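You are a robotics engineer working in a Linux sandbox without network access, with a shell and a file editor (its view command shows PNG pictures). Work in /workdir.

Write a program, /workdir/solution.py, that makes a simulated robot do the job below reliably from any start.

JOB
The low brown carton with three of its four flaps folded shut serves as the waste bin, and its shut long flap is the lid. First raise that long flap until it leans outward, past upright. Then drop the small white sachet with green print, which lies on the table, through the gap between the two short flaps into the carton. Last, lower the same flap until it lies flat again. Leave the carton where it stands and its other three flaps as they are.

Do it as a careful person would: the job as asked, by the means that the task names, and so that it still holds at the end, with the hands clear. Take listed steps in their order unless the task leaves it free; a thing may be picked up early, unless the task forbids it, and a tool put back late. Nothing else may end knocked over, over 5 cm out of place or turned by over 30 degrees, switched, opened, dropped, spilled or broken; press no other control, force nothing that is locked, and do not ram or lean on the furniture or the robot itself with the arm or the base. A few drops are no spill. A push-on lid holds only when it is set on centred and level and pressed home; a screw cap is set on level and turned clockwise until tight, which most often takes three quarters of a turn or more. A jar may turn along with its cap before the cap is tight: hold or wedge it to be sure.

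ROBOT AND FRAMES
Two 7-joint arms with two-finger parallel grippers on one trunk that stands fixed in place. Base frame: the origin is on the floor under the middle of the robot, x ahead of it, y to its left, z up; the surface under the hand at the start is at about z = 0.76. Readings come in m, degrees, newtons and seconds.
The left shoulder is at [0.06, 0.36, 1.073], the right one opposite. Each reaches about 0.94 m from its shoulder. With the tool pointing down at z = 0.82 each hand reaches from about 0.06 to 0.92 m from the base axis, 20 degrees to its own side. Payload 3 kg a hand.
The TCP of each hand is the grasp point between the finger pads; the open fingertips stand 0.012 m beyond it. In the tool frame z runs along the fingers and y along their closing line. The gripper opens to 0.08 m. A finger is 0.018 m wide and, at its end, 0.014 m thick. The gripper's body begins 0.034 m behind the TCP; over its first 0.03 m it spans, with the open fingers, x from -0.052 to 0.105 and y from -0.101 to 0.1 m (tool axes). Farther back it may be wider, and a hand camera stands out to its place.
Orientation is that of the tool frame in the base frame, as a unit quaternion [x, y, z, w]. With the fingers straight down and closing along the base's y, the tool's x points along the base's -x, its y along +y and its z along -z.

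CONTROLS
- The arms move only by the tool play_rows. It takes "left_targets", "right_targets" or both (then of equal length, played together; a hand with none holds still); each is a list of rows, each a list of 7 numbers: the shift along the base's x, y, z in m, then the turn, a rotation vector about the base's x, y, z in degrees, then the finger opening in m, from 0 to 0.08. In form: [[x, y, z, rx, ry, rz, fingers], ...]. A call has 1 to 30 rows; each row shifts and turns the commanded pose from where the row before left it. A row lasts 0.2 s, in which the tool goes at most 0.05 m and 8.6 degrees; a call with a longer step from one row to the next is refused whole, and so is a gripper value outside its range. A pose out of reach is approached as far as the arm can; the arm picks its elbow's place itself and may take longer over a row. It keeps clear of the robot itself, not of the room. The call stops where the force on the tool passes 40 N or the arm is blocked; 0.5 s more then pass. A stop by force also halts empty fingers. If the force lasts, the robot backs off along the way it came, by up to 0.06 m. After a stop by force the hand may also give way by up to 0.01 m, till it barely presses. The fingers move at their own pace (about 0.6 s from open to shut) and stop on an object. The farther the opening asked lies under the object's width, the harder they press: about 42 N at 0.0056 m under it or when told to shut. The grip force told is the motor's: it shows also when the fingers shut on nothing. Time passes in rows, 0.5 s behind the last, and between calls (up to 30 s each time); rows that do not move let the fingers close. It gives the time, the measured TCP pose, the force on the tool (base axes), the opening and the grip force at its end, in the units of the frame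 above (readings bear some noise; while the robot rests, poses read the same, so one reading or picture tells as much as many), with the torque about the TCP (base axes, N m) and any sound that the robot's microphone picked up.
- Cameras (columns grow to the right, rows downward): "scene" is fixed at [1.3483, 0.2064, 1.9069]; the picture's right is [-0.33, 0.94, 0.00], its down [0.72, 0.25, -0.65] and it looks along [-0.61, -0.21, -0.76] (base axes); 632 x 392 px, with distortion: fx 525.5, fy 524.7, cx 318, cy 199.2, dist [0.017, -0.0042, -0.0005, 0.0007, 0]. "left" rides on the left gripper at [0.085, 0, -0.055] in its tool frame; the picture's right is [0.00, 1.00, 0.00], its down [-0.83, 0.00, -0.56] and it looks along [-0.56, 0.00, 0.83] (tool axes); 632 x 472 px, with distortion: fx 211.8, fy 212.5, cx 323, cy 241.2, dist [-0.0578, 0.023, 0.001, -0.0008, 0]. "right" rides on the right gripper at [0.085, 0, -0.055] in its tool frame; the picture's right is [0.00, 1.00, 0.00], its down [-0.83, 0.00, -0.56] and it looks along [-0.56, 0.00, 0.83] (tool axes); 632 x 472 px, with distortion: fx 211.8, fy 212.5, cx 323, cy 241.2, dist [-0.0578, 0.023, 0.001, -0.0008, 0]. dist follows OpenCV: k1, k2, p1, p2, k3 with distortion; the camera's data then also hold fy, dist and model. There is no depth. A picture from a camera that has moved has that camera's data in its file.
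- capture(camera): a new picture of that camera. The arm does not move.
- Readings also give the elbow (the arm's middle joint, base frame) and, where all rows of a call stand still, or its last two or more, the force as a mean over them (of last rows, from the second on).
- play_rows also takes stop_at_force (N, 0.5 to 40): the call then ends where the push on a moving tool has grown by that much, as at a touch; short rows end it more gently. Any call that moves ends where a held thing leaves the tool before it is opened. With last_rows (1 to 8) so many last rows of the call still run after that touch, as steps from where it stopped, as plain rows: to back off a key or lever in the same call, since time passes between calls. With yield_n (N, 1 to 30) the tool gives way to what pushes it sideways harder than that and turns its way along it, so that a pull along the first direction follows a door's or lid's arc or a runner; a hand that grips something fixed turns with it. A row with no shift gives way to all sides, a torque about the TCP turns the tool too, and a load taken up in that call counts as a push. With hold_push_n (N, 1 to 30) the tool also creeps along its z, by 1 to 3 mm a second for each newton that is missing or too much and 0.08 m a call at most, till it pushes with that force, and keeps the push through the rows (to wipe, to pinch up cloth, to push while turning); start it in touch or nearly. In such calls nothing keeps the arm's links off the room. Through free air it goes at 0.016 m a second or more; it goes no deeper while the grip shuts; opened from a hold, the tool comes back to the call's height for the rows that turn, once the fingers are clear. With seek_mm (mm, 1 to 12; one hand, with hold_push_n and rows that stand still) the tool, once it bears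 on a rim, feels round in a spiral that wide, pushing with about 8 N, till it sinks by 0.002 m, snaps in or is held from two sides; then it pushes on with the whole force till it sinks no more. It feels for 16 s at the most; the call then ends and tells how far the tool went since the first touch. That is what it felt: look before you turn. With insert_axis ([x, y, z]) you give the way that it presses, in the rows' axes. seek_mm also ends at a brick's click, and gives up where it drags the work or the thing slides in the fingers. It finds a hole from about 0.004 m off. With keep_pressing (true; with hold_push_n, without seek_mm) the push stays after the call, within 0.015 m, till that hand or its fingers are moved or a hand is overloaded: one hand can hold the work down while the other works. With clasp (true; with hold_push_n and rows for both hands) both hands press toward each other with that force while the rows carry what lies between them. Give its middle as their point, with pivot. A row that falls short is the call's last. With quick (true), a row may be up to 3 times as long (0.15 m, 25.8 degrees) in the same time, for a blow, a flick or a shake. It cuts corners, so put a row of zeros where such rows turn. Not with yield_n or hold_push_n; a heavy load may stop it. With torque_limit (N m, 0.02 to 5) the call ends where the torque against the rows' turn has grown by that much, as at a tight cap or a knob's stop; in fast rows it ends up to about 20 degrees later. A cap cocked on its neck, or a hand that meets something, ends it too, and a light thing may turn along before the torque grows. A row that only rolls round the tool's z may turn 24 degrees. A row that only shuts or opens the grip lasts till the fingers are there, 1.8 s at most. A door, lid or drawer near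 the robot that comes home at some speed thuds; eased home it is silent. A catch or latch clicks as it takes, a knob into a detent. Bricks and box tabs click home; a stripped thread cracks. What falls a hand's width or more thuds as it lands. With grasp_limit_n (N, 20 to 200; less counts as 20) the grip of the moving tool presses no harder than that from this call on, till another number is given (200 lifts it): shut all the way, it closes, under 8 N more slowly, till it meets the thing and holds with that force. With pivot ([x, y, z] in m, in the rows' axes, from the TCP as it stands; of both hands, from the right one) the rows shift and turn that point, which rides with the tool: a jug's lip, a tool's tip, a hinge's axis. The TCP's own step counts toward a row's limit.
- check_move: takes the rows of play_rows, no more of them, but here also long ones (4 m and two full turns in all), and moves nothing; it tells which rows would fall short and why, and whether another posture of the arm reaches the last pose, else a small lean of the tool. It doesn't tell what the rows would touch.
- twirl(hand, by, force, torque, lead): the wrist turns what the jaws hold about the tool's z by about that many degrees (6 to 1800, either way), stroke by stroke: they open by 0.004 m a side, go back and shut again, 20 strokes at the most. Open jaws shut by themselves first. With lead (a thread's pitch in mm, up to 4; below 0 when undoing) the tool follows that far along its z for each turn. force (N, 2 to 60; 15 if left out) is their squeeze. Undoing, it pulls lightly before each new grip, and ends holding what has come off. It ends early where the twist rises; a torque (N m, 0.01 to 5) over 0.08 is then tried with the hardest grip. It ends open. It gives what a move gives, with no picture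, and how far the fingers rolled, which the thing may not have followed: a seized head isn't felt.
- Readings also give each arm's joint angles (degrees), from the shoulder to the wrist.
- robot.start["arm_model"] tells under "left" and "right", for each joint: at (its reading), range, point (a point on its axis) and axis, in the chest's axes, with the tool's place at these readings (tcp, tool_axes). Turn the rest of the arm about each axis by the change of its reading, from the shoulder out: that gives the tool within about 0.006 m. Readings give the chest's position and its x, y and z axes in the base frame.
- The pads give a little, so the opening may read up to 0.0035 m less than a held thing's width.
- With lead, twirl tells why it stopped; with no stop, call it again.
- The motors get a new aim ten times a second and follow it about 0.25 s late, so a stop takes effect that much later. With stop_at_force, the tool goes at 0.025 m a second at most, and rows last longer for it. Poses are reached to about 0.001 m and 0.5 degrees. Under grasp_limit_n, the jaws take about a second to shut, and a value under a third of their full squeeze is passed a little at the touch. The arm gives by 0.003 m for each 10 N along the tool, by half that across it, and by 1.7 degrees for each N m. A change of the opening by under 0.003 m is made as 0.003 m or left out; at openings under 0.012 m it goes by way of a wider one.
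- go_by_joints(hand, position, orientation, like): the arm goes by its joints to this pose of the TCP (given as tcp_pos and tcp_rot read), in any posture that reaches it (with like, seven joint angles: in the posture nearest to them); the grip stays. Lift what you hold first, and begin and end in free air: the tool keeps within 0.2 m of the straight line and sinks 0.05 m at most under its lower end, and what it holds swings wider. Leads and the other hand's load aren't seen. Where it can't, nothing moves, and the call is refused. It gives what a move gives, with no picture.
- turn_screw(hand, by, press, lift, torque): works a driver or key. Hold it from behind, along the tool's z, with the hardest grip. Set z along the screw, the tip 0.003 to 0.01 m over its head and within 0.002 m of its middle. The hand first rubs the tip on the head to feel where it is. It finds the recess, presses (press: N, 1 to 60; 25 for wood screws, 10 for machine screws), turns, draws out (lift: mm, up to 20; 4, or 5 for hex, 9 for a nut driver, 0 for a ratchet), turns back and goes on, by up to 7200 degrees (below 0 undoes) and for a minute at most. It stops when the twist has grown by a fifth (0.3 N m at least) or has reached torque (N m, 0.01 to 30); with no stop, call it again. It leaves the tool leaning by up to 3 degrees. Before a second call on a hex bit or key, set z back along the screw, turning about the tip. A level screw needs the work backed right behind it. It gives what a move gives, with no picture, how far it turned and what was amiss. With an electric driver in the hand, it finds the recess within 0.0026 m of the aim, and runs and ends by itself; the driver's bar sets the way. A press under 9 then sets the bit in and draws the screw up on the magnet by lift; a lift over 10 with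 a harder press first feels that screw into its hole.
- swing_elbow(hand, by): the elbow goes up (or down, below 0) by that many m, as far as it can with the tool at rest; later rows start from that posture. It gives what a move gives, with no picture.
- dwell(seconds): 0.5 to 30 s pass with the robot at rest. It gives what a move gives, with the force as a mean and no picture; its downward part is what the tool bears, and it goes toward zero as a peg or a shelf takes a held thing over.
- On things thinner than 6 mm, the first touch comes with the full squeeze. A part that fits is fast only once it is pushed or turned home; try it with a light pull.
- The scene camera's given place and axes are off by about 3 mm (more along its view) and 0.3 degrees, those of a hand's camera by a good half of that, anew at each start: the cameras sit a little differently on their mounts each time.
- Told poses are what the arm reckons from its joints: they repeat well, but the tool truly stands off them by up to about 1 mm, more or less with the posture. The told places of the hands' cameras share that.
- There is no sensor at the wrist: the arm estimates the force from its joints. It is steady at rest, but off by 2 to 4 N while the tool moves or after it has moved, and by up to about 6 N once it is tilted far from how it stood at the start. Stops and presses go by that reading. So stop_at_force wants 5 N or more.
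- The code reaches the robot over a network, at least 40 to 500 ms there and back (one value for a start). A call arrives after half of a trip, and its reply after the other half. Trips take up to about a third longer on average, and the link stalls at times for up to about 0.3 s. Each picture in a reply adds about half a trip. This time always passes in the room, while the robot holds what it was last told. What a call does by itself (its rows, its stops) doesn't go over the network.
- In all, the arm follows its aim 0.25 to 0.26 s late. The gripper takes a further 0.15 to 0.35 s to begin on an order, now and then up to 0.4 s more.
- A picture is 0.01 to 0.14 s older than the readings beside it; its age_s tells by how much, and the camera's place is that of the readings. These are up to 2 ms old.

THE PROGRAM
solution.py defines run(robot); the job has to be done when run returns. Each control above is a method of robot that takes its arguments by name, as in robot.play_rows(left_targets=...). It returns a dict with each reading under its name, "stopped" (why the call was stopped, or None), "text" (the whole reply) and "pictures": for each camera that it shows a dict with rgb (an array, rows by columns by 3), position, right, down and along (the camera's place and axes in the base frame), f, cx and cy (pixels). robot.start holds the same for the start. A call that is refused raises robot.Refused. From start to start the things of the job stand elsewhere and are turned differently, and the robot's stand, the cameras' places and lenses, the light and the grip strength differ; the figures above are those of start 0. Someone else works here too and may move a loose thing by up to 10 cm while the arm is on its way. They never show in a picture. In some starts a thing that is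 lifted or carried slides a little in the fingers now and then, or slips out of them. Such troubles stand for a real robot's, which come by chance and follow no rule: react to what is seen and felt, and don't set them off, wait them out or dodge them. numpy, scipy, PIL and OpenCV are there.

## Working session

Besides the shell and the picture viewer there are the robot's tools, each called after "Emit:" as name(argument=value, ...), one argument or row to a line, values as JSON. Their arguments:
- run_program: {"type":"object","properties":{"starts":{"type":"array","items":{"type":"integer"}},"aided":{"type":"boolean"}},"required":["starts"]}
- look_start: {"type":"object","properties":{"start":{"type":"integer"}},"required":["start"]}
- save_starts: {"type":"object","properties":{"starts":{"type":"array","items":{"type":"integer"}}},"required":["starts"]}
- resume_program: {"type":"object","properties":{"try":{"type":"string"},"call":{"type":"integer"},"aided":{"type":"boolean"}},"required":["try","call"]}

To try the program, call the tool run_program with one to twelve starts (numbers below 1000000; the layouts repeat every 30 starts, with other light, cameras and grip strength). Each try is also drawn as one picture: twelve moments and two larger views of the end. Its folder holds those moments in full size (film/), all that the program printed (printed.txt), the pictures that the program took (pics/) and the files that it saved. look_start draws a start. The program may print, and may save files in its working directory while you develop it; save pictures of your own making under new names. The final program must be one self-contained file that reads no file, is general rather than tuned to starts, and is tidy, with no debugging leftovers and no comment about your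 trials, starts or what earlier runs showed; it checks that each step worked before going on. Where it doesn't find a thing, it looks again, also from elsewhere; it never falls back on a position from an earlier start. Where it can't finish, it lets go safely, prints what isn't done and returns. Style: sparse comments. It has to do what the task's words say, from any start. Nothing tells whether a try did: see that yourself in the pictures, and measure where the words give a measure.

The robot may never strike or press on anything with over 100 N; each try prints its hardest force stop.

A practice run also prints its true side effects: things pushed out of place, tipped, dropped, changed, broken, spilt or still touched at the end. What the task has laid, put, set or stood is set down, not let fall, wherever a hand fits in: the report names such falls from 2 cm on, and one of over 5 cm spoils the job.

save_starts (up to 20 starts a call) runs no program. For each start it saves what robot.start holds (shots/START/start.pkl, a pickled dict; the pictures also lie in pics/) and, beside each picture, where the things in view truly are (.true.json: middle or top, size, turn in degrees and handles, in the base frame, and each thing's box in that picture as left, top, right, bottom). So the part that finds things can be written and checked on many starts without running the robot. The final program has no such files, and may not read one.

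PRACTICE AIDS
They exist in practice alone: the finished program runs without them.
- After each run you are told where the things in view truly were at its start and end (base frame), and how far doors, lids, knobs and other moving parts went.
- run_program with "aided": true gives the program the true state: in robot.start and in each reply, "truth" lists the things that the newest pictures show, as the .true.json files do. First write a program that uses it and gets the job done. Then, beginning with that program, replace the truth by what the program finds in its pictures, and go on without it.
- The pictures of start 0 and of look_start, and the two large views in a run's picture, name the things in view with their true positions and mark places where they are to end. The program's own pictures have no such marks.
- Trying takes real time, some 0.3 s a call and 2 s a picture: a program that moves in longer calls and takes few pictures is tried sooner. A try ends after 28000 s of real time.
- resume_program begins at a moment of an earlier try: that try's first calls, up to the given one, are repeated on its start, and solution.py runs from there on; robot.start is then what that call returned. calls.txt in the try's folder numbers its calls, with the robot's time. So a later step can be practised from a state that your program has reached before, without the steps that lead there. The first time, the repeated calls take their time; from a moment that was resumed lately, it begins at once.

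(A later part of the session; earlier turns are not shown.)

```bash
cd /workdir; cat > summ.py <<'E'
import pickle, json, numpy as np, sys
np.set_printoptions(precision=3, suppress=True, linewidth=200)
s=pickle.load(open('shots/0/start.pkl','rb'))
for k,v in s.items():
    if k=='pictures':
        for c,p in v.items(): print(c,{a:(b if a!='rgb' else b.shape) for a,b in p.items()})
    else: print(k,':',v)
for i in range(40):
    s=pickle.load(open(f'shots/{i}/start.pkl','rb'))
    th={}
    for c in ['scene','left','right']:
        for t in json.load(open(f'shots/{i}/pics/000_{c}.true.json'))['things']:
            th.setdefault(t['name'],t)
            if c=='scene': th[t['name']]['sb']=t.get('box')
    print('==',i, 'L',s['left_tcp_pos'],'R',s['right_tcp_pos'],'cam',s['pictures']['scene']['position'],s['pictures']['scene']['f'], s['pictures']['scene']['rgb'].shape)
    for n,t in th.items():
        if 'flap' in n: print('   ',n,t['centre'],t['pivot'],t['now'],t['shut_open'])
        elif 'size' in t: print('   ',n,t['centre'],t['size'],t['yaw'],t['foot_top_z'])
        else:
            c=np.array(t['corners']); print('   ',n,t['centre'],t['top_z'],np.linalg.norm(c[1]-c[0]).round(3),np.linalg.norm(c[2]-c[1]).round(3),np.degrees(np.arctan2(*(c[1]-c[0])[1::-1])).round(),t.get('sb'))
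E
python3 summ.py
```

```text
stopped : None
text : clock: 0.0
left_tcp_pos: [0.4664, 0.1344, 1.2739]
left_tcp_rot: [0.0, 1.0, 0.0, 0.0]
left_contact_force: [0.0, 0.0, 0.0]
left_moment: [0.0, 0.0, 0.0]
left_opening: 0.0801
left_grip_force: 0.0
left_joint angles: [16.9, -16.2, 10.0, 106.1, 2.8, 89.9, 26.6]
left_elbow: [0.0459, 0.3489, 1.3991]
right_tcp_pos: [0.5577, -0.2238, 1.197]
right_tcp_rot: [0.0, 1.0, 0.0, 0.0]
right_contact_force: [0.0, 0.0, 0.0]
right_moment: [0.0, 0.0, 0.0]
right_opening: 0.0801
right_grip_force: 0.1
right_joint angles: [9.6, -8.4, 5.3, 109.6, 0.8, 78.8, 14.7]
right_elbow: [0.0932, -0.3469, 1.398]
chest position: [0.0, 0.0001, 1.0729]
chest axes: [[1.0, -0.0002, 0.0], [0.0002, 1.0, 0.0], [0.0, 0.0, 1.0]]
clock : 0.0
left_tcp_pos : [0.4664, 0.1344, 1.2739]
left_tcp_rot : [0.0, 1.0, 0.0, 0.0]
left_contact_force : [0.0, 0.0, 0.0]
left_moment : [0.0, 0.0, 0.0]
left_opening : 0.0801
left_grip_force : 0.0
left_joint angles : [16.9, -16.2, 10.0, 106.1, 2.8, 89.9, 26.6]
left_elbow : [0.0459, 0.3489, 1.3991]
right_tcp_pos : [0.5577, -0.2238, 1.197]
right_tcp_rot : [0.0, 1.0, 0.0, 0.0]
right_contact_force : [0.0, 0.0, 0.0]
right_moment : [0.0, 0.0, 0.0]
right_opening : 0.0801
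right_grip_force : 0.1
right_joint angles : [9.6, -8.4, 5.3, 109.6, 0.8, 78.8, 14.7]
right_elbow : [0.0932, -0.3469, 1.398]
chest position : [0.0, 0.0001, 1.0729]
chest axes : [[1.0, -0.0002, 0.0], [0.0002, 1.0, 0.0], [0.0, 0.0, 1.0]]
scene {'position': array([1.348, 0.206, 1.907]), 'right': array([-0.327,  0.945,  0.   ]), 'down': array([ 0.722,  0.25 , -0.645]), 'along': array([-0.61 , -0.211, -0.764]), 'f': 525.5, 'cx': 318.0, 'cy': 199.2, 'fy': 524.7, 'dist': array([ 0.017, -0.004, -0.001,  0.001,  0.   ]), 'model': 'radial', 'age_s': 0.098, 'rgb': (392, 632, 3)}
right {'position': array([ 0.472, -0.225,  1.253]), 'right': array([-0.   ,  1.   ,  0.001]), 'down': array([0.826, 0.   , 0.564]), 'along': array([ 0.564,  0.001, -0.826]), 'f': 211.8, 'cx': 323.0, 'cy': 241.2, 'fy': 212.5, 'dist': array([-0.058,  0.023,  0.001, -0.001,  0.   ]), 'model': 'radial', 'age_s': 0.051, 'rgb': (472, 632, 3)}
left {'position': array([0.382, 0.135, 1.329]), 'right': array([-0.001,  1.   ,  0.001]), 'down': array([0.826, 0.   , 0.563]), 'along': array([ 0.563,  0.001, -0.826]), 'f': 211.8, 'cx': 323.0, 'cy': 241.2, 'fy': 212.5, 'dist': array([-0.058,  0.023,  0.001, -0.001,  0.   ]), 'model': 'radial', 'age_s': 0.045, 'rgb': (472, 632, 3)}
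arm_model : {'left': {'at': [16.95, -16.22, 10.01, 106.08, 2.8, 89.94, 26.56], 'range': [[-164.0, 164.0], [-99.0, 99.0], [-164.0, 164.0], [6.0, 174.0], [-164.0, 164.0], [-33.0, 179.0], [-209.0, 119.0]], 'point': [[0.06, 0.36, 0.0], [0.06, 0.36, 0.0], [-0.0244, 0.3857, 0.3034], [0.046, 0.3493, 0.3261], [0.3878, 0.1739, 0.4079], [0.3878, 0.1739, 0.4079], [0.4664, 0.1346, 0.3008]], 'axis': [[0.0, 0.0, -1.0], [0.2915, 0.9566, 0.0], [0.2672, -0.0814, -0.9602], [0.4467, 0.8933, 0.0485], [-0.8944, 0.4472, 0.0016], [0.4472, 0.8944, -0.0003], [0.0007, 0.0, 1.0]], 'slides': [False, False, False, False, False, False, False], 'tcp': [0.4664, 0.1346, 0.2008], 'tool_axes': [[-1.0, 0.0, 0.0007], [0.0, 1.0, 0.0], [-0.0007, 0.0, -1.0]]}, 'right': {'at': [9.58, -8.45, 5.32, 109.61, 0.77, 78.79, 14.71], 'range': [[-164.0, 164.0], [-99.0, 99.0], [-164.0, 164.0], [6.0, 174.0], [-164.0, 164.0], [-33.0, 179.0], [-209.0, 119.0]], 'point': [[0.06, -0.36, 0.0], [0.06, -0.36, 0.0], [0.0142, -0.3677, 0.3126], [0.0931, -0.3467, 0.3246], [0.4727, -0.246, 0.331], [0.4727, -0.246, 0.331], [0.5578, -0.2237, 0.224]], 'axis': [[0.0, 0.0, 1.0], [-0.1664, 0.9861, 0.0], [-0.1449, -0.0244, 0.9891], [-0.256, 0.9666, -0.0136], [0.9489, 0.2486, -0.1941], [-0.2535, 0.9673, -0.0004], [0.0004, -0.0003, -1.0]], 'slides': [False, False, False, False, False, False, False], 'tcp': [0.5579, -0.2238, 0.124], 'tool_axes': [[-1.0, 0.0004, -0.0004], [0.0004, 1.0, -0.0003], [0.0004, -0.0003, -1.0]]}}
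== 0 L [0.4664, 0.1344, 1.2739] R [0.5577, -0.2238, 1.197] cam [1.348 0.206 1.907] 525.5 (392, 632, 3)
    small stock carton back flap [0.669, -0.065, 0.912] [0.736, -0.058, 0.912] -90.0 [-90.0, 60.0]
    fennel sachet [0.801, 0.142, 0.763] 0.766 0.059 0.045 175.0 [353, 324, 380, 352]
    small stock carton [0.6, -0.072, 0.833] [0.378, 0.278, 0.147] -84.0 [0.76, 0.907]
    small stock carton right flap [0.612, -0.19, 0.907] [0.619, -0.258, 0.907] -90.0 [-90.0, 60.0]
    small stock carton front flap [0.405, -0.092, 0.946] [0.464, -0.086, 0.912] 60.0 [-90.0, 60.0]
    small stock carton left flap [0.588, 0.046, 0.907] [0.581, 0.114, 0.907] -90.0 [-90.0, 60.0]
== 1 L [0.6591, 0.1744, 1.1871] R [0.5627, -0.4113, 1.2672] cam [ 1.035 -0.715  1.431] 488.3 (392, 632, 3)
    small stock carton back flap [0.684, -0.14, 0.912] [0.752, -0.143, 0.912] -90.0 [-90.0, 60.0]
    fennel sachet [0.801, 0.092, 0.763] 0.766 0.059 0.045 175.0 [445, 273, 481, 297]
    small stock carton [0.615, -0.138, 0.833] [0.378, 0.278, 0.147] -92.0 [0.76, 0.907]
    small stock carton left flap [0.619, -0.02, 0.907] [0.621, 0.049, 0.907] -90.0 [-90.0, 60.0]
    small stock carton right flap [0.611, -0.256, 0.907] [0.609, -0.325, 0.907] -90.0 [-90.0, 60.0]
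    thin parcel tape roll [0.55, 0.2, 0.778] [0.086, 0.086, 0.036] -90.0 [0.76, 0.796]
    small kraft card [0.754, 0.429, 0.852] [0.224, 0.135, 0.001] -90.0 [0.851, 0.852]
    medium kraft card [0.773, 0.444, 0.85] [0.22, 0.15, 0.001] -81.0 [0.85, 0.851]
    small stock carton front flap [0.419, -0.132, 0.946] [0.478, -0.133, 0.912] 60.0 [-90.0, 60.0]
== 2 L [0.6178, 0.1661, 1.232] R [0.4874, -0.3117, 1.2292] cam [ 1.132 -0.417  1.534] 445.0 (392, 632, 3)
    small stock carton back flap [0.657, -0.177, 0.912] [0.724, -0.184, 0.912] -90.0 [-90.0, 60.0]
    fennel sachet [0.751, 0.092, 0.763] 0.766 0.059 0.045 175.0 [423, 277, 456, 306]
    small stock carton [0.588, -0.171, 0.833] [0.378, 0.278, 0.147] -95.0 [0.76, 0.907]
    small stock carton right flap [0.577, -0.289, 0.907] [0.57, -0.357, 0.907] -90.0 [-90.0, 60.0]
    small stock carton front flap [0.393, -0.153, 0.946] [0.452, -0.158, 0.912] 60.0 [-90.0, 60.0]
    small stock carton left flap [0.599, -0.053, 0.907] [0.606, 0.015, 0.907] -90.0 [-90.0, 60.0]
== 3 L [0.5361, 0.1702, 1.2014] R [0.4679, -0.2714, 1.2223] cam [ 1.151 -0.144  1.589] 480.3 (392, 632, 3)
    small stock carton back flap [0.687, -0.131, 0.912] [0.755, -0.131, 0.912] -90.0 [-90.0, 60.0]
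    fennel sachet [0.751, 0.092, 0.763] 0.766 0.059 0.045 175.0 [401, 334, 432, 365]
    small stock carton [0.618, -0.131, 0.833] [0.378, 0.278, 0.147] -90.0 [0.76, 0.907]
    small stock carton front flap [0.422, -0.131, 0.946] [0.481, -0.131, 0.912] 60.0 [-90.0, 60.0]
    small stock carton right flap [0.618, -0.25, 0.907] [0.618, -0.318, 0.907] -90.0 [-90.0, 60.0]
    small stock carton left flap [0.618, -0.013, 0.907] [0.618, 0.056, 0.907] -90.0 [-90.0, 60.0]
    thin parcel tape roll [0.5, 0.2, 0.778] [0.086, 0.086, 0.036] -90.0 [0.76, 0.796]
== 4 L [0.6014, 0.2132, 1.2072] R [0.5382, -0.2992, 1.2298] cam [1.23  0.14  1.501] 405.1 (392, 632, 3)
    small stock carton back flap [0.695, -0.164, 0.912] [0.763, -0.168, 0.912] -90.0 [-90.0, 60.0]
    fennel sachet [0.801, 0.092, 0.763] 0.766 0.059 0.045 175.0 [347, 336, 379, 370]
    small stock carton [0.626, -0.16, 0.833] [0.378, 0.278, 0.147] -93.0 [0.76, 0.907]
    small stock carton right flap [0.619, -0.278, 0.907] [0.615, -0.347, 0.907] -90.0 [-90.0, 60.0]
    small stock carton front flap [0.43, -0.148, 0.946] [0.489, -0.152, 0.912] 60.0 [-90.0, 60.0]
    small stock carton left flap [0.633, -0.042, 0.907] [0.637, 0.027, 0.907] -90.0 [-90.0, 60.0]
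    thin parcel tape roll [0.55, 0.2, 0.778] [0.086, 0.086, 0.036] -90.0 [0.76, 0.796]
    small kraft card [0.754, 0.429, 0.852] [0.224, 0.135, 0.001] -90.0 [0.851, 0.852]
== 5 L [0.5868, 0.186, 1.1685] R [0.6096, -0.3163, 1.1993] cam [ 1.582 -0.056  1.674] 525.5 (392, 632, 3)
    small stock carton back flap [0.621, -0.062, 0.912] [0.688, -0.055, 0.912] -90.0 [-90.0, 60.0]
    fennel sachet [0.801, 0.142, 0.763] 0.766 0.059 0.045 175.0 [405, 324, 428, 347]
    small stock carton [0.552, -0.069, 0.833] [0.378, 0.278, 0.147] -84.0 [0.76, 0.907]
    small stock carton left flap [0.54, 0.049, 0.907] [0.533, 0.117, 0.907] -90.0 [-90.0, 60.0]
    small stock carton right flap [0.564, -0.187, 0.907] [0.571, -0.255, 0.907] -90.0 [-90.0, 60.0]
    thin parcel tape roll [0.55, 0.25, 0.778] [0.086, 0.086, 0.036] -90.0 [0.76, 0.796]
    small stock carton front flap [0.357, -0.089, 0.946] [0.416, -0.083, 0.912] 60.0 [-90.0, 60.0]
== 6 L [0.6193, 0.2146, 1.219] R [0.4638, -0.1421, 1.2692] cam [ 1.154 -0.15   1.59 ] 456.0 (392, 632, 3)
    small stock carton back flap [0.657, -0.013, 0.912] [0.725, -0.018, 0.912] -90.0 [-90.0, 60.0]
    fennel sachet [0.801, 0.142, 0.763] 0.766 0.059 0.045 175.0 [395, 334, 428, 367]
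    small stock carton [0.588, -0.009, 0.833] [0.378, 0.278, 0.147] -94.0 [0.76, 0.907]
    small stock carton left flap [0.596, 0.109, 0.907] [0.6, 0.178, 0.907] -90.0 [-90.0, 60.0]
    small stock carton front flap [0.393, 0.004, 0.946] [0.451, 0.0, 0.912] 60.0 [-90.0, 60.0]
    small stock carton right flap [0.58, -0.127, 0.907] [0.576, -0.196, 0.907] -90.0 [-90.0, 60.0]
    thin parcel tape roll [0.55, 0.25, 0.778] [0.086, 0.086, 0.036] -90.0 [0.76, 0.796]
== 7 L [0.4751, 0.0989, 1.2549] R [0.6065, -0.311, 1.2666] cam [0.996 0.278 1.615] 397.7 (392, 632, 3)
    small stock carton back flap [0.617, -0.145, 0.912] [0.685, -0.145, 0.912] -90.0 [-90.0, 60.0]
    fennel sachet [0.701, 0.142, 0.763] 0.766 0.059 0.045 175.0 [332, 335, 365, 370]
    small stock carton [0.548, -0.146, 0.833] [0.378, 0.278, 0.147] -89.0 [0.76, 0.907]
    small stock carton right flap [0.549, -0.264, 0.907] [0.55, -0.333, 0.907] -90.0 [-90.0, 60.0]
    small stock carton left flap [0.547, -0.028, 0.907] [0.546, 0.041, 0.907] -90.0 [-90.0, 60.0]
    small stock carton front flap [0.352, -0.148, 0.946] [0.411, -0.147, 0.912] 60.0 [-90.0, 60.0]
== 8 L [0.582, 0.2397, 1.1931] R [0.4835, -0.2881, 1.2591] cam [ 0.975 -0.357  1.648] 495.2 (392, 632, 3)
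    small stock carton back flap [0.541, -0.073, 0.912] [0.609, -0.074, 0.912] -90.0 [-90.0, 60.0]
    fennel sachet [0.751, 0.142, 0.763] 0.766 0.059 0.045 175.0 [445, 313, 482, 347]
    small stock carton [0.472, -0.072, 0.833] [0.378, 0.278, 0.147] -91.0 [0.76, 0.907]
    small stock carton left flap [0.474, 0.046, 0.907] [0.475, 0.115, 0.907] -90.0 [-90.0, 60.0]
    small stock carton right flap [0.47, -0.19, 0.907] [0.469, -0.259, 0.907] -90.0 [-90.0, 60.0]
    thin parcel tape roll [0.5, 0.25, 0.778] [0.086, 0.086, 0.036] -90.0 [0.76, 0.796]
    small kraft card [0.704, 0.479, 0.852] [0.224, 0.135, 0.001] -90.0 [0.851, 0.852]
    small stock carton front flap [0.276, -0.069, 0.946] [0.335, -0.07, 0.912] 60.0 [-90.0, 60.0]
    medium kraft card [0.723, 0.494, 0.85] [0.22, 0.15, 0.001] -81.0 [0.85, 0.851]
== 9 L [0.5781, 0.1742, 1.2532] R [0.5464, -0.3144, 1.271] cam [ 1.171 -0.12   1.625] 442.8 (392, 632, 3)
    small stock carton back flap [0.656, -0.18, 0.912] [0.724, -0.182, 0.912] -90.0 [-90.0, 60.0]
    fennel sachet [0.801, 0.092, 0.763] 0.766 0.059 0.045 175.0 [396, 337, 424, 366]
    small stock carton [0.587, -0.177, 0.833] [0.378, 0.278, 0.147] -92.0 [0.76, 0.907]
    small stock carton right flap [0.582, -0.296, 0.907] [0.58, -0.364, 0.907] -90.0 [-90.0, 60.0]
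    small stock carton front flap [0.391, -0.17, 0.946] [0.45, -0.172, 0.912] 60.0 [-90.0, 60.0]
    small stock carton left flap [0.592, -0.059, 0.907] [0.594, 0.01, 0.907] -90.0 [-90.0, 60.0]
== 10 L [0.571, 0.1735, 1.171] R [0.5599, -0.2943, 1.21] cam [ 0.944 -0.359  1.738] 491.7 (392, 632, 3)
    small stock carton back flap [0.597, -0.091, 0.912] [0.665, -0.093, 0.912] -90.0 [-90.0, 60.0]
    fennel sachet [0.801, 0.142, 0.763] 0.766 0.059 0.045 175.0 [419, 261, 454, 292]
    small stock carton [0.528, -0.089, 0.833] [0.378, 0.278, 0.147] -92.0 [0.76, 0.907]
    small stock carton left flap [0.532, 0.029, 0.907] [0.534, 0.098, 0.907] -90.0 [-90.0, 60.0]
    small stock carton right flap [0.524, -0.208, 0.907] [0.522, -0.276, 0.907] -90.0 [-90.0, 60.0]
    thin parcel tape roll [0.55, 0.25, 0.778] [0.086, 0.086, 0.036] -90.0 [0.76, 0.796]
    small stock carton front flap [0.332, -0.083, 0.946] [0.391, -0.085, 0.912] 60.0 [-90.0, 60.0]
== 11 L [0.5634, 0.0966, 1.2034] R [0.5066, -0.3047, 1.2073] cam [ 1.052 -0.147  1.742] 463.6 (392, 632, 3)
    small stock carton back flap [0.594, -0.143, 0.912] [0.662, -0.146, 0.912] -90.0 [-90.0, 60.0]
    fennel sachet [0.801, 0.142, 0.763] 0.766 0.059 0.045 175.0 [413, 335, 442, 367]
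    small stock carton [0.525, -0.139, 0.833] [0.378, 0.278, 0.147] -93.0 [0.76, 0.907]
    small stock carton right flap [0.519, -0.257, 0.907] [0.515, -0.326, 0.907] -90.0 [-90.0, 60.0]
    small stock carton left flap [0.531, -0.021, 0.907] [0.535, 0.048, 0.907] -90.0 [-90.0, 60.0]
    small stock carton front flap [0.329, -0.129, 0.946] [0.388, -0.132, 0.912] 60.0 [-90.0, 60.0]
== 12 L [0.5237, 0.1375, 1.2202] R [0.513, -0.2426, 1.2375] cam [ 0.9   -0.327  1.728] 465.5 (392, 632, 3)
    small stock carton back flap [0.537, -0.119, 0.912] [0.605, -0.123, 0.912] -90.0 [-90.0, 60.0]
    fennel sachet [0.701, 0.142, 0.763] 0.766 0.059 0.045 175.0 [407, 255, 439, 285]
    small stock carton [0.468, -0.115, 0.833] [0.378, 0.278, 0.147] -93.0 [0.76, 0.907]
    small stock carton right flap [0.461, -0.233, 0.907] [0.457, -0.302, 0.907] -90.0 [-90.0, 60.0]
    small stock carton left flap [0.475, 0.003, 0.907] [0.479, 0.072, 0.907] -90.0 [-90.0, 60.0]
    small stock carton front flap [0.272, -0.104, 0.946] [0.331, -0.107, 0.912] 60.0 [-90.0, 60.0]
== 13 L [0.5339, 0.1629, 1.2693] R [0.6293, -0.2659, 1.1793] cam [ 1.21  -0.147  1.443] 444.7 (392, 632, 3)
    small stock carton back flap [0.516, -0.095, 0.912] [0.583, -0.088, 0.912] -90.0 [-90.0, 60.0]
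    fennel sachet [0.701, 0.142, 0.763] 0.766 0.059 0.045 175.0 [421, 337, 455, 366]
    small stock carton [0.447, -0.102, 0.833] [0.378, 0.278, 0.147] -84.0 [0.76, 0.907]
    small stock carton right flap [0.459, -0.22, 0.907] [0.466, -0.288, 0.907] -90.0 [-90.0, 60.0]
    small stock carton left flap [0.435, 0.016, 0.907] [0.428, 0.084, 0.907] -90.0 [-90.0, 60.0]
    narrow foam corner [0.714, -0.457, 0.822] [0.188, 0.077, 0.079] 146.0 [0.76, 0.884]
== 14 L [0.513, 0.2065, 1.271] R [0.6088, -0.3316, 1.2441] cam [0.733 0.496 1.634] 435.1 (392, 632, 3)
    small stock carton back flap [0.715, -0.124, 0.912] [0.783, -0.124, 0.912] -90.0 [-90.0, 60.0]
    fennel sachet [0.801, 0.142, 0.763] 0.766 0.059 0.045 175.0 [235, 337, 265, 364]
    small stock carton [0.646, -0.125, 0.833] [0.378, 0.278, 0.147] -90.0 [0.76, 0.907]
    small stock carton right flap [0.647, -0.243, 0.907] [0.648, -0.312, 0.907] -90.0 [-90.0, 60.0]
    small stock carton front flap [0.45, -0.127, 0.946] [0.509, -0.126, 0.912] 60.0 [-90.0, 60.0]
    small stock carton left flap [0.645, -0.007, 0.907] [0.644, 0.062, 0.907] -90.0 [-90.0, 60.0]
< truncated lines 161-195 >
...78, 0.278, 0.147] -89.0 [0.76, 0.907]
    small stock carton right flap [0.642, -0.299, 0.907] [0.644, -0.368, 0.907] -90.0 [-90.0, 60.0]
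    small stock carton front flap [0.443, -0.186, 0.946] [0.502, -0.184, 0.912] 60.0 [-90.0, 60.0]
    small stock carton left flap [0.636, -0.063, 0.907] [0.634, 0.006, 0.907] -90.0 [-90.0, 60.0]
    thin parcel tape roll [0.55, 0.2, 0.778] [0.086, 0.086, 0.036] -90.0 [0.76, 0.796]
== 20 L [0.511, 0.1801, 1.273] R [0.5637, -0.283, 1.1768] cam [ 1.184 -0.418  1.527] 438.2 (392, 632, 3)
    small stock carton back flap [0.689, -0.057, 0.912] [0.757, -0.058, 0.912] -90.0 [-90.0, 60.0]
    fennel sachet [0.801, 0.192, 0.763] 0.766 0.059 0.045 175.0 [427, 294, 460, 320]
    small stock carton [0.62, -0.056, 0.833] [0.378, 0.278, 0.147] -91.0 [0.76, 0.907]
    small stock carton right flap [0.618, -0.174, 0.907] [0.617, -0.243, 0.907] -90.0 [-90.0, 60.0]
    small stock carton front flap [0.424, -0.053, 0.946] [0.483, -0.054, 0.912] 60.0 [-90.0, 60.0]
    small stock carton left flap [0.622, 0.062, 0.907] [0.623, 0.131, 0.907] -90.0 [-90.0, 60.0]
== 21 L [0.4693, 0.1234, 1.2763] R [0.5169, -0.3346, 1.2685] cam [0.94  0.051 1.676] 434.1 (392, 632, 3)
    small stock carton back flap [0.525, -0.088, 0.912] [0.593, -0.091, 0.912] -90.0 [-90.0, 60.0]
    fennel sachet [0.601, 0.142, 0.763] 0.766 0.059 0.045 175.0 [398, 334, 427, 369]
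    small stock carton [0.456, -0.085, 0.833] [0.378, 0.278, 0.147] -93.0 [0.76, 0.907]
    small stock carton left flap [0.461, 0.033, 0.907] [0.464, 0.102, 0.907] -90.0 [-90.0, 60.0]
    small stock carton right flap [0.451, -0.203, 0.907] [0.448, -0.272, 0.907] -90.0 [-90.0, 60.0]
    small stock carton front flap [0.26, -0.076, 0.946] [0.319, -0.079, 0.912] 60.0 [-90.0, 60.0]
== 22 L [0.5571, 0.1739, 1.2473] R [0.4908, -0.2819, 1.1982] cam [1.148 0.042 1.617] 415.1 (392, 632, 3)
    small stock carton back flap [0.672, -0.104, 0.912] [0.74, -0.103, 0.912] -90.0 [-90.0, 60.0]
    fennel sachet [0.801, 0.092, 0.763] 0.766 0.059 0.045 175.0 [352, 340, 379, 373]
    small stock carton [0.603, -0.105, 0.833] [0.378, 0.278, 0.147] -89.0 [0.76, 0.907]
    small stock carton front flap [0.407, -0.108, 0.946] [0.466, -0.107, 0.912] 60.0 [-90.0, 60.0]
    small stock carton right flap [0.605, -0.223, 0.907] [0.606, -0.292, 0.907] -90.0 [-90.0, 60.0]
    small stock carton left flap [0.601, 0.013, 0.907] [0.6, 0.082, 0.907] -90.0 [-90.0, 60.0]
== 23 L [0.5209, 0.2268, 1.2751] R [0.534, -0.2366, 1.2375] cam [ 1.172 -0.383  1.528] 390.4 (392, 632, 3)
    small stock carton back flap [0.733, -0.069, 0.912] [0.801, -0.069, 0.912] -90.0 [-90.0, 60.0]
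    fennel sachet [0.801, 0.192, 0.763] 0.766 0.059 0.045 175.0 [415, 281, 446, 304]
    small stock carton [0.664, -0.069, 0.833] [0.378, 0.278, 0.147] -90.0 [0.76, 0.907]
    small stock carton front flap [0.468, -0.07, 0.946] [0.527, -0.07, 0.912] 60.0 [-90.0, 60.0]
    small stock carton right flap [0.664, -0.188, 0.907] [0.665, -0.256, 0.907] -90.0 [-90.0, 60.0]
    small stock carton left flap [0.664, 0.049, 0.907] [0.663, 0.118, 0.907] -90.0 [-90.0, 60.0]
== 24 L [0.5863, 0.2125, 1.2329] R [0.4773, -0.211, 1.2332] cam [1.144 0.302 1.522] 376.5 (392, 632, 3)
    small stock carton back flap [0.559, -0.112, 0.912] [0.627, -0.11, 0.912] -90.0 [-90.0, 60.0]
    fennel sachet [0.751, 0.192, 0.763] 0.766 0.059 0.045 175.0 [344, 337, 377, 371]
    small stock carton [0.49, -0.115, 0.833] [0.378, 0.278, 0.147] -88.0 [0.76, 0.907]
    small stock carton right flap [0.494, -0.233, 0.907] [0.497, -0.302, 0.907] -90.0 [-90.0, 60.0]
    small stock carton front flap [0.294, -0.122, 0.946] [0.353, -0.12, 0.912] 60.0 [-90.0, 60.0]
    small stock carton left flap [0.486, 0.003, 0.907] [0.483, 0.072, 0.907] -90.0 [-90.0, 60.0]
== 25 L [0.6372, 0.1396, 1.2265] R [0.5736, -0.3605, 1.2372] cam [1.337 0.359 1.836] 525.5 (392, 632, 3)
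    small stock carton back flap [0.737, -0.15, 0.912] [0.805, -0.153, 0.912] -90.0 [-90.0, 60.0]
    fennel sachet [0.801, 0.092, 0.763] 0.766 0.059 0.045 175.0 [343, 332, 374, 362]
    small stock carton [0.668, -0.146, 0.833] [0.378, 0.278, 0.147] -93.0 [0.76, 0.907]
    small stock carton right flap [0.662, -0.264, 0.907] [0.658, -0.333, 0.907] -90.0 [-90.0, 60.0]
    small stock carton left flap [0.674, -0.028, 0.907] [0.678, 0.041, 0.907] -90.0 [-90.0, 60.0]
    small stock carton front flap [0.472, -0.135, 0.946] [0.531, -0.139, 0.912] 60.0 [-90.0, 60.0]
== 26 L [0.593, 0.194, 1.2416] R [0.4731, -0.3085, 1.2009] cam [ 1.109 -0.146  1.586] 454.7 (392, 632, 3)
    small stock carton back flap [0.539, -0.128, 0.912] [0.607, -0.131, 0.912] -90.0 [-90.0, 60.0]
    fennel sachet [0.701, 0.142, 0.763] 0.766 0.059 0.045 175.0 [413, 340, 444, 370]
    small stock carton [0.47, -0.126, 0.833] [0.378, 0.278, 0.147] -92.0 [0.76, 0.907]
    small stock carton right flap [0.466, -0.244, 0.907] [0.464, -0.313, 0.907] -90.0 [-90.0, 60.0]
    small stock carton front flap [0.274, -0.12, 0.946] [0.333, -0.121, 0.912] 60.0 [-90.0, 60.0]
    small stock carton left flap [0.474, -0.008, 0.907] [0.476, 0.061, 0.907] -90.0 [-90.0, 60.0]
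== 27 L [0.4992, 0.2406, 1.2582] R [0.6042, -0.2408, 1.2406] cam [1.096 0.438 1.528] 381.5 (392, 632, 3)
    small stock carton back flap [0.659, -0.026, 0.912] [0.727, -0.022, 0.912] -90.0 [-90.0, 60.0]
    fennel sachet [0.801, 0.192, 0.763] 0.766 0.059 0.045 175.0 [295, 335, 329, 369]
    small stock carton [0.59, -0.029, 0.833] [0.378, 0.278, 0.147] -87.0 [0.76, 0.907]
    small stock carton right flap [0.596, -0.147, 0.907] [0.599, -0.216, 0.907] -90.0 [-90.0, 60.0]
    small stock carton left flap [0.584, 0.089, 0.907] [0.581, 0.158, 0.907] -90.0 [-90.0, 60.0]
    small stock carton front flap [0.394, -0.039, 0.946] [0.453, -0.036, 0.912] 60.0 [-90.0, 60.0]
== 28 L [0.5269, 0.0983, 1.1806] R [0.4645, -0.2868, 1.2729] cam [1.048 0.26  1.661] 348.0 (392, 632, 3)
    small stock carton back flap [0.686, -0.145, 0.912] [0.754, -0.145, 0.912] -90.0 [-90.0, 60.0]
    fennel sachet [0.801, 0.142, 0.763] 0.766 0.059 0.045 175.0 [327, 335, 357, 366]
    small stock carton [0.617, -0.145, 0.833] [0.378, 0.278, 0.147] -90.0 [0.76, 0.907]
    small stock carton left flap [0.617, -0.027, 0.907] [0.618, 0.042, 0.907] -90.0 [-90.0, 60.0]
    small stock carton front flap [0.421, -0.144, 0.946] [0.48, -0.145, 0.912] 60.0 [-90.0, 60.0]
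    small stock carton right flap [0.617, -0.263, 0.907] [0.616, -0.332, 0.907] -90.0 [-90.0, 60.0]
    thin parcel tape roll [0.55, 0.25, 0.778] [0.086, 0.086, 0.036] -90.0 [0.76, 0.796]
== 29 L [0.5399, 0.3347, 1.1925] R [0.627, -0.2762, 1.2708] cam [ 1.292 -0.147  1.433] 450.2 (392, 632, 3)
    small stock carton back flap [0.66, 0.01, 0.912] [0.728, 0.005, 0.912] -90.0 [-90.0, 60.0]
    fennel sachet [0.801, 0.192, 0.763] 0.766 0.059 0.045 175.0 [439, 340, 476, 369]
    small stock carton [0.591, 0.014, 0.833] [0.378, 0.278, 0.147] -94.0 [0.76, 0.907]
    small stock carton left flap [0.599, 0.132, 0.907] [0.603, 0.201, 0.907] -90.0 [-90.0, 60.0]
    small stock carton right flap [0.583, -0.104, 0.907] [0.579, -0.173, 0.907] -90.0 [-90.0, 60.0]
    thin parcel tape roll [0.55, 0.3, 0.778] [0.086, 0.086, 0.036] -90.0 [0.76, 0.796]
    small stock carton front flap [0.396, 0.027, 0.946] [0.454, 0.023, 0.912] 60.0 [-90.0, 60.0]
    small kraft card [0.754, 0.529, 0.852] [0.224, 0.135, 0.001] -90.0 [0.851, 0.852]
== 30 L [0.4932, 0.2276, 1.2429] R [0.5669, -0.2407, 1.2403] cam [ 1.103 -0.238  1.635] 428.1 (392, 632, 3)
    small stock carton back flap [0.669, -0.065, 0.912] [0.736, -0.058, 0.912] -90.0 [-90.0, 60.0]
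    fennel sachet [0.801, 0.142, 0.763] 0.766 0.059 0.045 175.0 [412, 308, 443, 338]
    small stock carton [0.6, -0.072, 0.833] [0.378, 0.278, 0.147] -84.0 [0.76, 0.907]
    small stock carton right flap [0.612, -0.19, 0.907] [0.619, -0.258, 0.907] -90.0 [-90.0, 60.0]
    small stock carton front flap [0.405, -0.092, 0.946] [0.464, -0.086, 0.912] 60.0 [-90.0, 60.0]
    small stock carton left flap [0.588, 0.046, 0.907] [0.581, 0.114, 0.907] -90.0 [-90.0, 60.0]
== 31 L [0.5853, 0.1052, 1.202] R [0.574, -0.2682, 1.2723] cam [1.195 0.064 1.582] 405.1 (392, 632, 3)
    small stock carton back flap [0.684, -0.14, 0.912] [0.752, -0.143, 0.912] -90.0 [-90.0, 60.0]
    fennel sachet [0.801, 0.092, 0.763] 0.766 0.059 0.045 175.0 [369, 339, 397, 373]
    small stock carton [0.615, -0.138, 0.833] [0.378, 0.278, 0.147] -92.0 [0.76, 0.907]
    small stock carton left flap [0.619, -0.02, 0.907] [0.621, 0.049, 0.907] -90.0 [-90.0, 60.0]
    small stock carton right flap [0.611, -0.256, 0.907] [0.609, -0.325, 0.907] -90.0 [-90.0, 60.0]
    small stock carton front flap [0.419, -0.132, 0.946] [0.478, -0.133, 0.912] 60.0 [-90.0, 60.0]
    thin parcel tape roll [0.55, 0.2, 0.778] [0.086, 0.086, 0.036] -90.0 [0.76, 0.796]
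== 32 L [0.5238, 0.1662, 1.2434] R [0.5818, -0.3378, 1.236] cam [ 1.226 -0.138  1.513] 454.8 (392, 632, 3)
    small stock carton back flap [0.657, -0.177, 0.912] [0.724, -0.184, 0.912] -90.0 [-90.0, 60.0]
    fennel sachet [0.751, 0.092, 0.763] 0.766 0.059 0.045 175.0 [410, 337, 440, 366]
    small stock carton [0.588, -0.171, 0.833] [0.378, 0.278, 0.147] -95.0 [0.76, 0.907]
    small stock carton right flap [0.577, -0.289, 0.907] [0.57, -0.357, 0.907] -90.0 [-90.0, 60.0]
    small stock carton front flap [0.393, -0.153, 0.946] [0.452, -0.158, 0.912] 60.0 [-90.0, 60.0]
    small stock carton left flap [0.599, -0.053, 0.907] [0.606, 0.015, 0.907] -90.0 [-90.0, 60.0]
== 33 L [0.533, 0.1181, 1.1983] R [0.5479, -0.3479, 1.1836] cam [ 1.061 -0.08   1.696] 471.6 (392, 632, 3)
    small stock carton back flap [0.687, -0.131, 0.912] [0.755, -0.131, 0.912] -90.0 [-90.0, 60.0]
    fennel sachet [0.751, 0.092, 0.763] 0.766 0.059 0.045 175.0 [398, 335, 424, 367]
    small stock carton [0.618, -0.131, 0.833] [0.378, 0.278, 0.147] -90.0 [0.76, 0.907]
    small stock carton right flap [0.618, -0.249, 0.907] [0.618, -0.318, 0.907] -90.0 [-90.0, 60.0]
    small stock carton left flap [0.618, -0.013, 0.907] [0.618, 0.056, 0.907] -90.0 [-90.0, 60.0]
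    small stock carton front flap [0.422, -0.131, 0.946] [0.481, -0.131, 0.912] 60.0 [-90.0, 60.0]
    thin parcel tape roll [0.5, 0.2, 0.778] [0.086, 0.086, 0.036] -90.0 [0.76, 0.796]
== 34 L [0.4773, 0.0874, 1.2502] R [0.4675, -0.3009, 1.1789] cam [ 1.135 -0.083  1.672] 444.2 (392, 632, 3)
    small stock carton back flap [0.695, -0.164, 0.912] [0.763, -0.168, 0.912] -90.0 [-90.0, 60.0]
    fennel sachet [0.801, 0.092, 0.763] 0.766 0.059 0.045 175.0 [402, 336, 428, 368]
    small stock carton [0.626, -0.16, 0.833] [0.378, 0.278, 0.147] -93.0 [0.76, 0.907]
    small stock carton front flap [0.43, -0.148, 0.946] [0.489, -0.152, 0.912] 60.0 [-90.0, 60.0]
    small stock carton right flap [0.619, -0.278, 0.907] [0.615, -0.347, 0.907] -90.0 [-90.0, 60.0]
    small stock carton left flap [0.633, -0.042, 0.907] [0.637, 0.027, 0.907] -90.0 [-90.0, 60.0]
== 35 L [0.607, 0.1866, 1.2456] R [0.4797, -0.1967, 1.1966] cam [ 1.162 -0.161  1.615] 458.8 (392, 632, 3)
    small stock carton back flap [0.621, -0.062, 0.912] [0.688, -0.055, 0.912] -90.0 [-90.0, 60.0]
    fennel sachet [0.801, 0.142, 0.763] 0.766 0.059 0.045 175.0 [399, 334, 431, 366]
    small stock carton [0.552, -0.069, 0.833] [0.378, 0.278, 0.147] -84.0 [0.76, 0.907]
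    small stock carton front flap [0.357, -0.089, 0.946] [0.416, -0.083, 0.912] 60.0 [-90.0, 60.0]
    small stock carton right flap [0.564, -0.187, 0.907] [0.571, -0.255, 0.907] -90.0 [-90.0, 60.0]
    small stock carton left flap [0.54, 0.049, 0.907] [0.533, 0.117, 0.907] -90.0 [-90.0, 60.0]
== 36 L [0.5995, 0.2586, 1.1903] R [0.6149, -0.2583, 1.2305] cam [1.124 0.034 1.64 ] 415.5 (392, 632, 3)
    small stock carton back flap [0.657, -0.014, 0.912] [0.725, -0.018, 0.912] -90.0 [-90.0, 60.0]
    fennel sachet [0.801, 0.142, 0.763] 0.766 0.059 0.045 175.0 [368, 339, 392, 370]
    small stock carton [0.588, -0.009, 0.833] [0.378, 0.278, 0.147] -94.0 [0.76, 0.907]
    small stock carton left flap [0.596, 0.109, 0.907] [0.6, 0.177, 0.907] -90.0 [-90.0, 60.0]
    small stock carton right flap [0.58, -0.127, 0.907] [0.576, -0.196, 0.907] -90.0 [-90.0, 60.0]
    small stock carton front flap [0.393, 0.004, 0.946] [0.451, 0.0, 0.912] 60.0 [-90.0, 60.0]
    thin parcel tape roll [0.55, 0.25, 0.778] [0.086, 0.086, 0.036] -90.0 [0.76, 0.796]
    small kraft card [0.754, 0.478, 0.852] [0.224, 0.135, 0.001] -90.0 [0.851, 0.852]
    medium kraft card [0.773, 0.494, 0.85] [0.22, 0.15, 0.001] -81.0 [0.85, 0.851]
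== 37 L [0.5632, 0.1491, 1.1699] R [0.6027, -0.3269, 1.194] cam [ 1.017 -0.338  1.651] 455.9 (392, 632, 3)
    small stock carton back flap [0.617, -0.145, 0.912] [0.685, -0.145, 0.912] -90.0 [-90.0, 60.0]
    fennel sachet [0.701, 0.142, 0.763] 0.766 0.059 0.045 175.0 [401, 246, 434, 275]
    small stock carton [0.548, -0.146, 0.833] [0.378, 0.278, 0.147] -89.0 [0.76, 0.907]
    small stock carton right flap [0.549, -0.264, 0.907] [0.55, -0.333, 0.907] -90.0 [-90.0, 60.0]
    small stock carton left flap [0.547, -0.028, 0.907] [0.546, 0.041, 0.907] -90.0 [-90.0, 60.0]
    small stock carton front flap [0.352, -0.148, 0.946] [0.411, -0.147, 0.912] 60.0 [-90.0, 60.0]
    narrow foam corner [0.714, -0.456, 0.822] [0.188, 0.077, 0.079] 146.0 [0.76, 0.884]
    thin parcel tape roll [0.45, 0.25, 0.778] [0.086, 0.086, 0.036] -90.0 [0.76, 0.796]
== 38 L [0.5042, 0.1316, 1.206] R [0.5898, -0.3411, 1.1924] cam [ 1.048 -0.357  1.668] 525.5 (392, 632, 3)
    small stock carton back flap [0.541, -0.073, 0.912] [0.609, -0.074, 0.912] -90.0 [-90.0, 60.0]
    fennel sachet [0.751, 0.142, 0.763] 0.766 0.059 0.045 175.0 [414, 308, 451, 341]
    small stock carton [0.472, -0.072, 0.833] [0.378, 0.278, 0.147] -91.0 [0.76, 0.907]
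    small stock carton left flap [0.474, 0.046, 0.907] [0.475, 0.115, 0.907] -90.0 [-90.0, 60.0]
    small stock carton right flap [0.47, -0.191, 0.907] [0.469, -0.259, 0.907] -90.0 [-90.0, 60.0]
    small stock carton front flap [0.276, -0.069, 0.946] [0.335, -0.07, 0.912] 60.0 [-90.0, 60.0]
    narrow foam corner [0.764, -0.457, 0.822] [0.188, 0.077, 0.079] 146.0 [0.76, 0.884]
    thin parcel tape roll [0.5, 0.25, 0.778] [0.086, 0.086, 0.036] -90.0 [0.76, 0.796]
== 39 L [0.5389, 0.1199, 1.1881] R [0.5151, -0.3125, 1.2304] cam [1.237 0.034 1.544] 406.7 (392, 632, 3)
    small stock carton back flap [0.656, -0.18, 0.912] [0.724, -0.182, 0.912] -90.0 [-90.0, 60.0]
    fennel sachet [0.801, 0.092, 0.763] 0.766 0.059 0.045 175.0 [380, 337, 409, 370]
    small stock carton [0.587, -0.177, 0.833] [0.378, 0.278, 0.147] -92.0 [0.76, 0.907]
    small stock carton right flap [0.582, -0.295, 0.907] [0.58, -0.364, 0.907] -90.0 [-90.0, 60.0]
    small stock carton left flap [0.592, -0.059, 0.907] [0.594, 0.01, 0.907] -90.0 [-90.0, 60.0]
    small stock carton front flap [0.391, -0.169, 0.946] [0.45, -0.172, 0.912] 60.0 [-90.0, 60.0]
    thin parcel tape roll [0.55, 0.2, 0.778] [0.086, 0.086, 0.036] -90.0 [0.76, 0.796]
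```

```bash
cd /workdir; cat > mont.py <<'E'
import sys, cv2, numpy as np
def mont(files, cols, out, scale=1.0, labels=None):
    ims=[cv2.imread(f) if isinstance(f,str) else f for f in files]
    if scale!=1: ims=[cv2.resize(i,None,fx=scale,fy=scale,interpolation=cv2.INTER_AREA if scale<1 else cv2.INTER_CUBIC) for i in ims]
    h=max(i.shape[0] for i in ims); w=max(i.shape[1] for i in ims)
    rows=(len(ims)+cols-1)//cols
    M=np.zeros((rows*h,cols*w,3),np.uint8)
    for k,i in enumerate(ims):
        i=i.copy()
        if labels: cv2.putText(i,str(labels[k]),(4,16),0,0.55,(0,255,255),2)
        M[k//cols*h:k//cols*h+i.shape[0],k%cols*w:k%cols*w+i.shape[1]]=i
    cv2.imwrite(out,M)
E
mkdir -p v; python3 -c "
from mont import *
mont([f'shots/{i}/pics/000_scene.png' for i in range(12)],3,'v/a.png',1,list(range(12)))
mont([f'shots/{i}/pics/000_scene.png' for i in range(12,24)],3,'v/b.png',1,list(range(12,24)))
"
python3 - <<'E'
import pickle, json, numpy as np
for i in range(30):
    th={}
    for c in ['scene','left','right']:
        for t in json.load(open(f'/workdir/shots/{i}/pics/000_{c}.true.json'))['things']:
            th.setdefault(t['name'],t)
    c=th['small stock carton']; s=np.array(th['fennel sachet']['centre']); a=np.radians(c['yaw']+90)
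    d=s[:2]-c['centre'][:2]; R=np.array([[np.cos(a),np.sin(a)],[-np.sin(a),np.cos(a)]])
    print(i,c['centre'][:2],c['yaw'],s[:2],'rel',(R@d).round(3))
E
```

```text
0 [0.6, -0.072] -84.0 [0.801 0.142] rel [0.222 0.192]
1 [0.615, -0.138] -92.0 [0.801 0.092] rel [0.178 0.236]
2 [0.588, -0.171] -95.0 [0.751 0.092] rel [0.139 0.276]
3 [0.618, -0.131] -90.0 [0.751 0.092] rel [0.133 0.223]
4 [0.626, -0.16] -93.0 [0.801 0.092] rel [0.162 0.261]
5 [0.552, -0.069] -84.0 [0.801 0.142] rel [0.27  0.184]
6 [0.588, -0.009] -94.0 [0.801 0.142] rel [0.202 0.165]
7 [0.548, -0.146] -89.0 [0.701 0.142] rel [0.158 0.285]
8 [0.472, -0.072] -91.0 [0.751 0.142] rel [0.275 0.219]
9 [0.587, -0.177] -92.0 [0.801 0.092] rel [0.204 0.276]
10 [0.528, -0.089] -92.0 [0.801 0.142] rel [0.265 0.24 ]
11 [0.525, -0.139] -93.0 [0.801 0.142] rel [0.261 0.295]
12 [0.468, -0.115] -93.0 [0.701 0.142] rel [0.219 0.269]
13 [0.447, -0.102] -84.0 [0.701 0.142] rel [0.278 0.216]
14 [0.646, -0.125] -90.0 [0.801 0.142] rel [0.155 0.267]
15 [0.665, -0.102] -90.0 [0.801 0.142] rel [0.136 0.244]
16 [0.612, -0.124] -92.0 [0.751 0.142] rel [0.13  0.271]
17 [0.6, 0.229] -48.0 [0.501 0.702] rel [0.243 0.418]
18 [0.61, -0.009] -93.0 [0.801 0.142] rel [0.183 0.161]
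19 [0.639, -0.181] -89.0 [0.801 0.092] rel [0.167 0.27 ]
20 [0.62, -0.056] -91.0 [0.801 0.192] rel [0.177 0.251]
21 [0.456, -0.085] -93.0 [0.601 0.142] rel [0.133 0.234]
22 [0.603, -0.105] -89.0 [0.801 0.092] rel [0.201 0.194]
23 [0.664, -0.069] -90.0 [0.801 0.192] rel [0.137 0.261]
24 [0.49, -0.115] -88.0 [0.751 0.192] rel [0.272 0.298]
25 [0.668, -0.146] -93.0 [0.801 0.092] rel [0.12  0.245]
26 [0.47, -0.126] -92.0 [0.701 0.142] rel [0.222 0.276]
27 [0.59, -0.029] -87.0 [0.801 0.192] rel [0.222 0.21 ]
28 [0.617, -0.145] -90.0 [0.801 0.142] rel [0.184 0.287]
29 [0.591, 0.014] -94.0 [0.801 0.192] rel [0.197 0.192]
```

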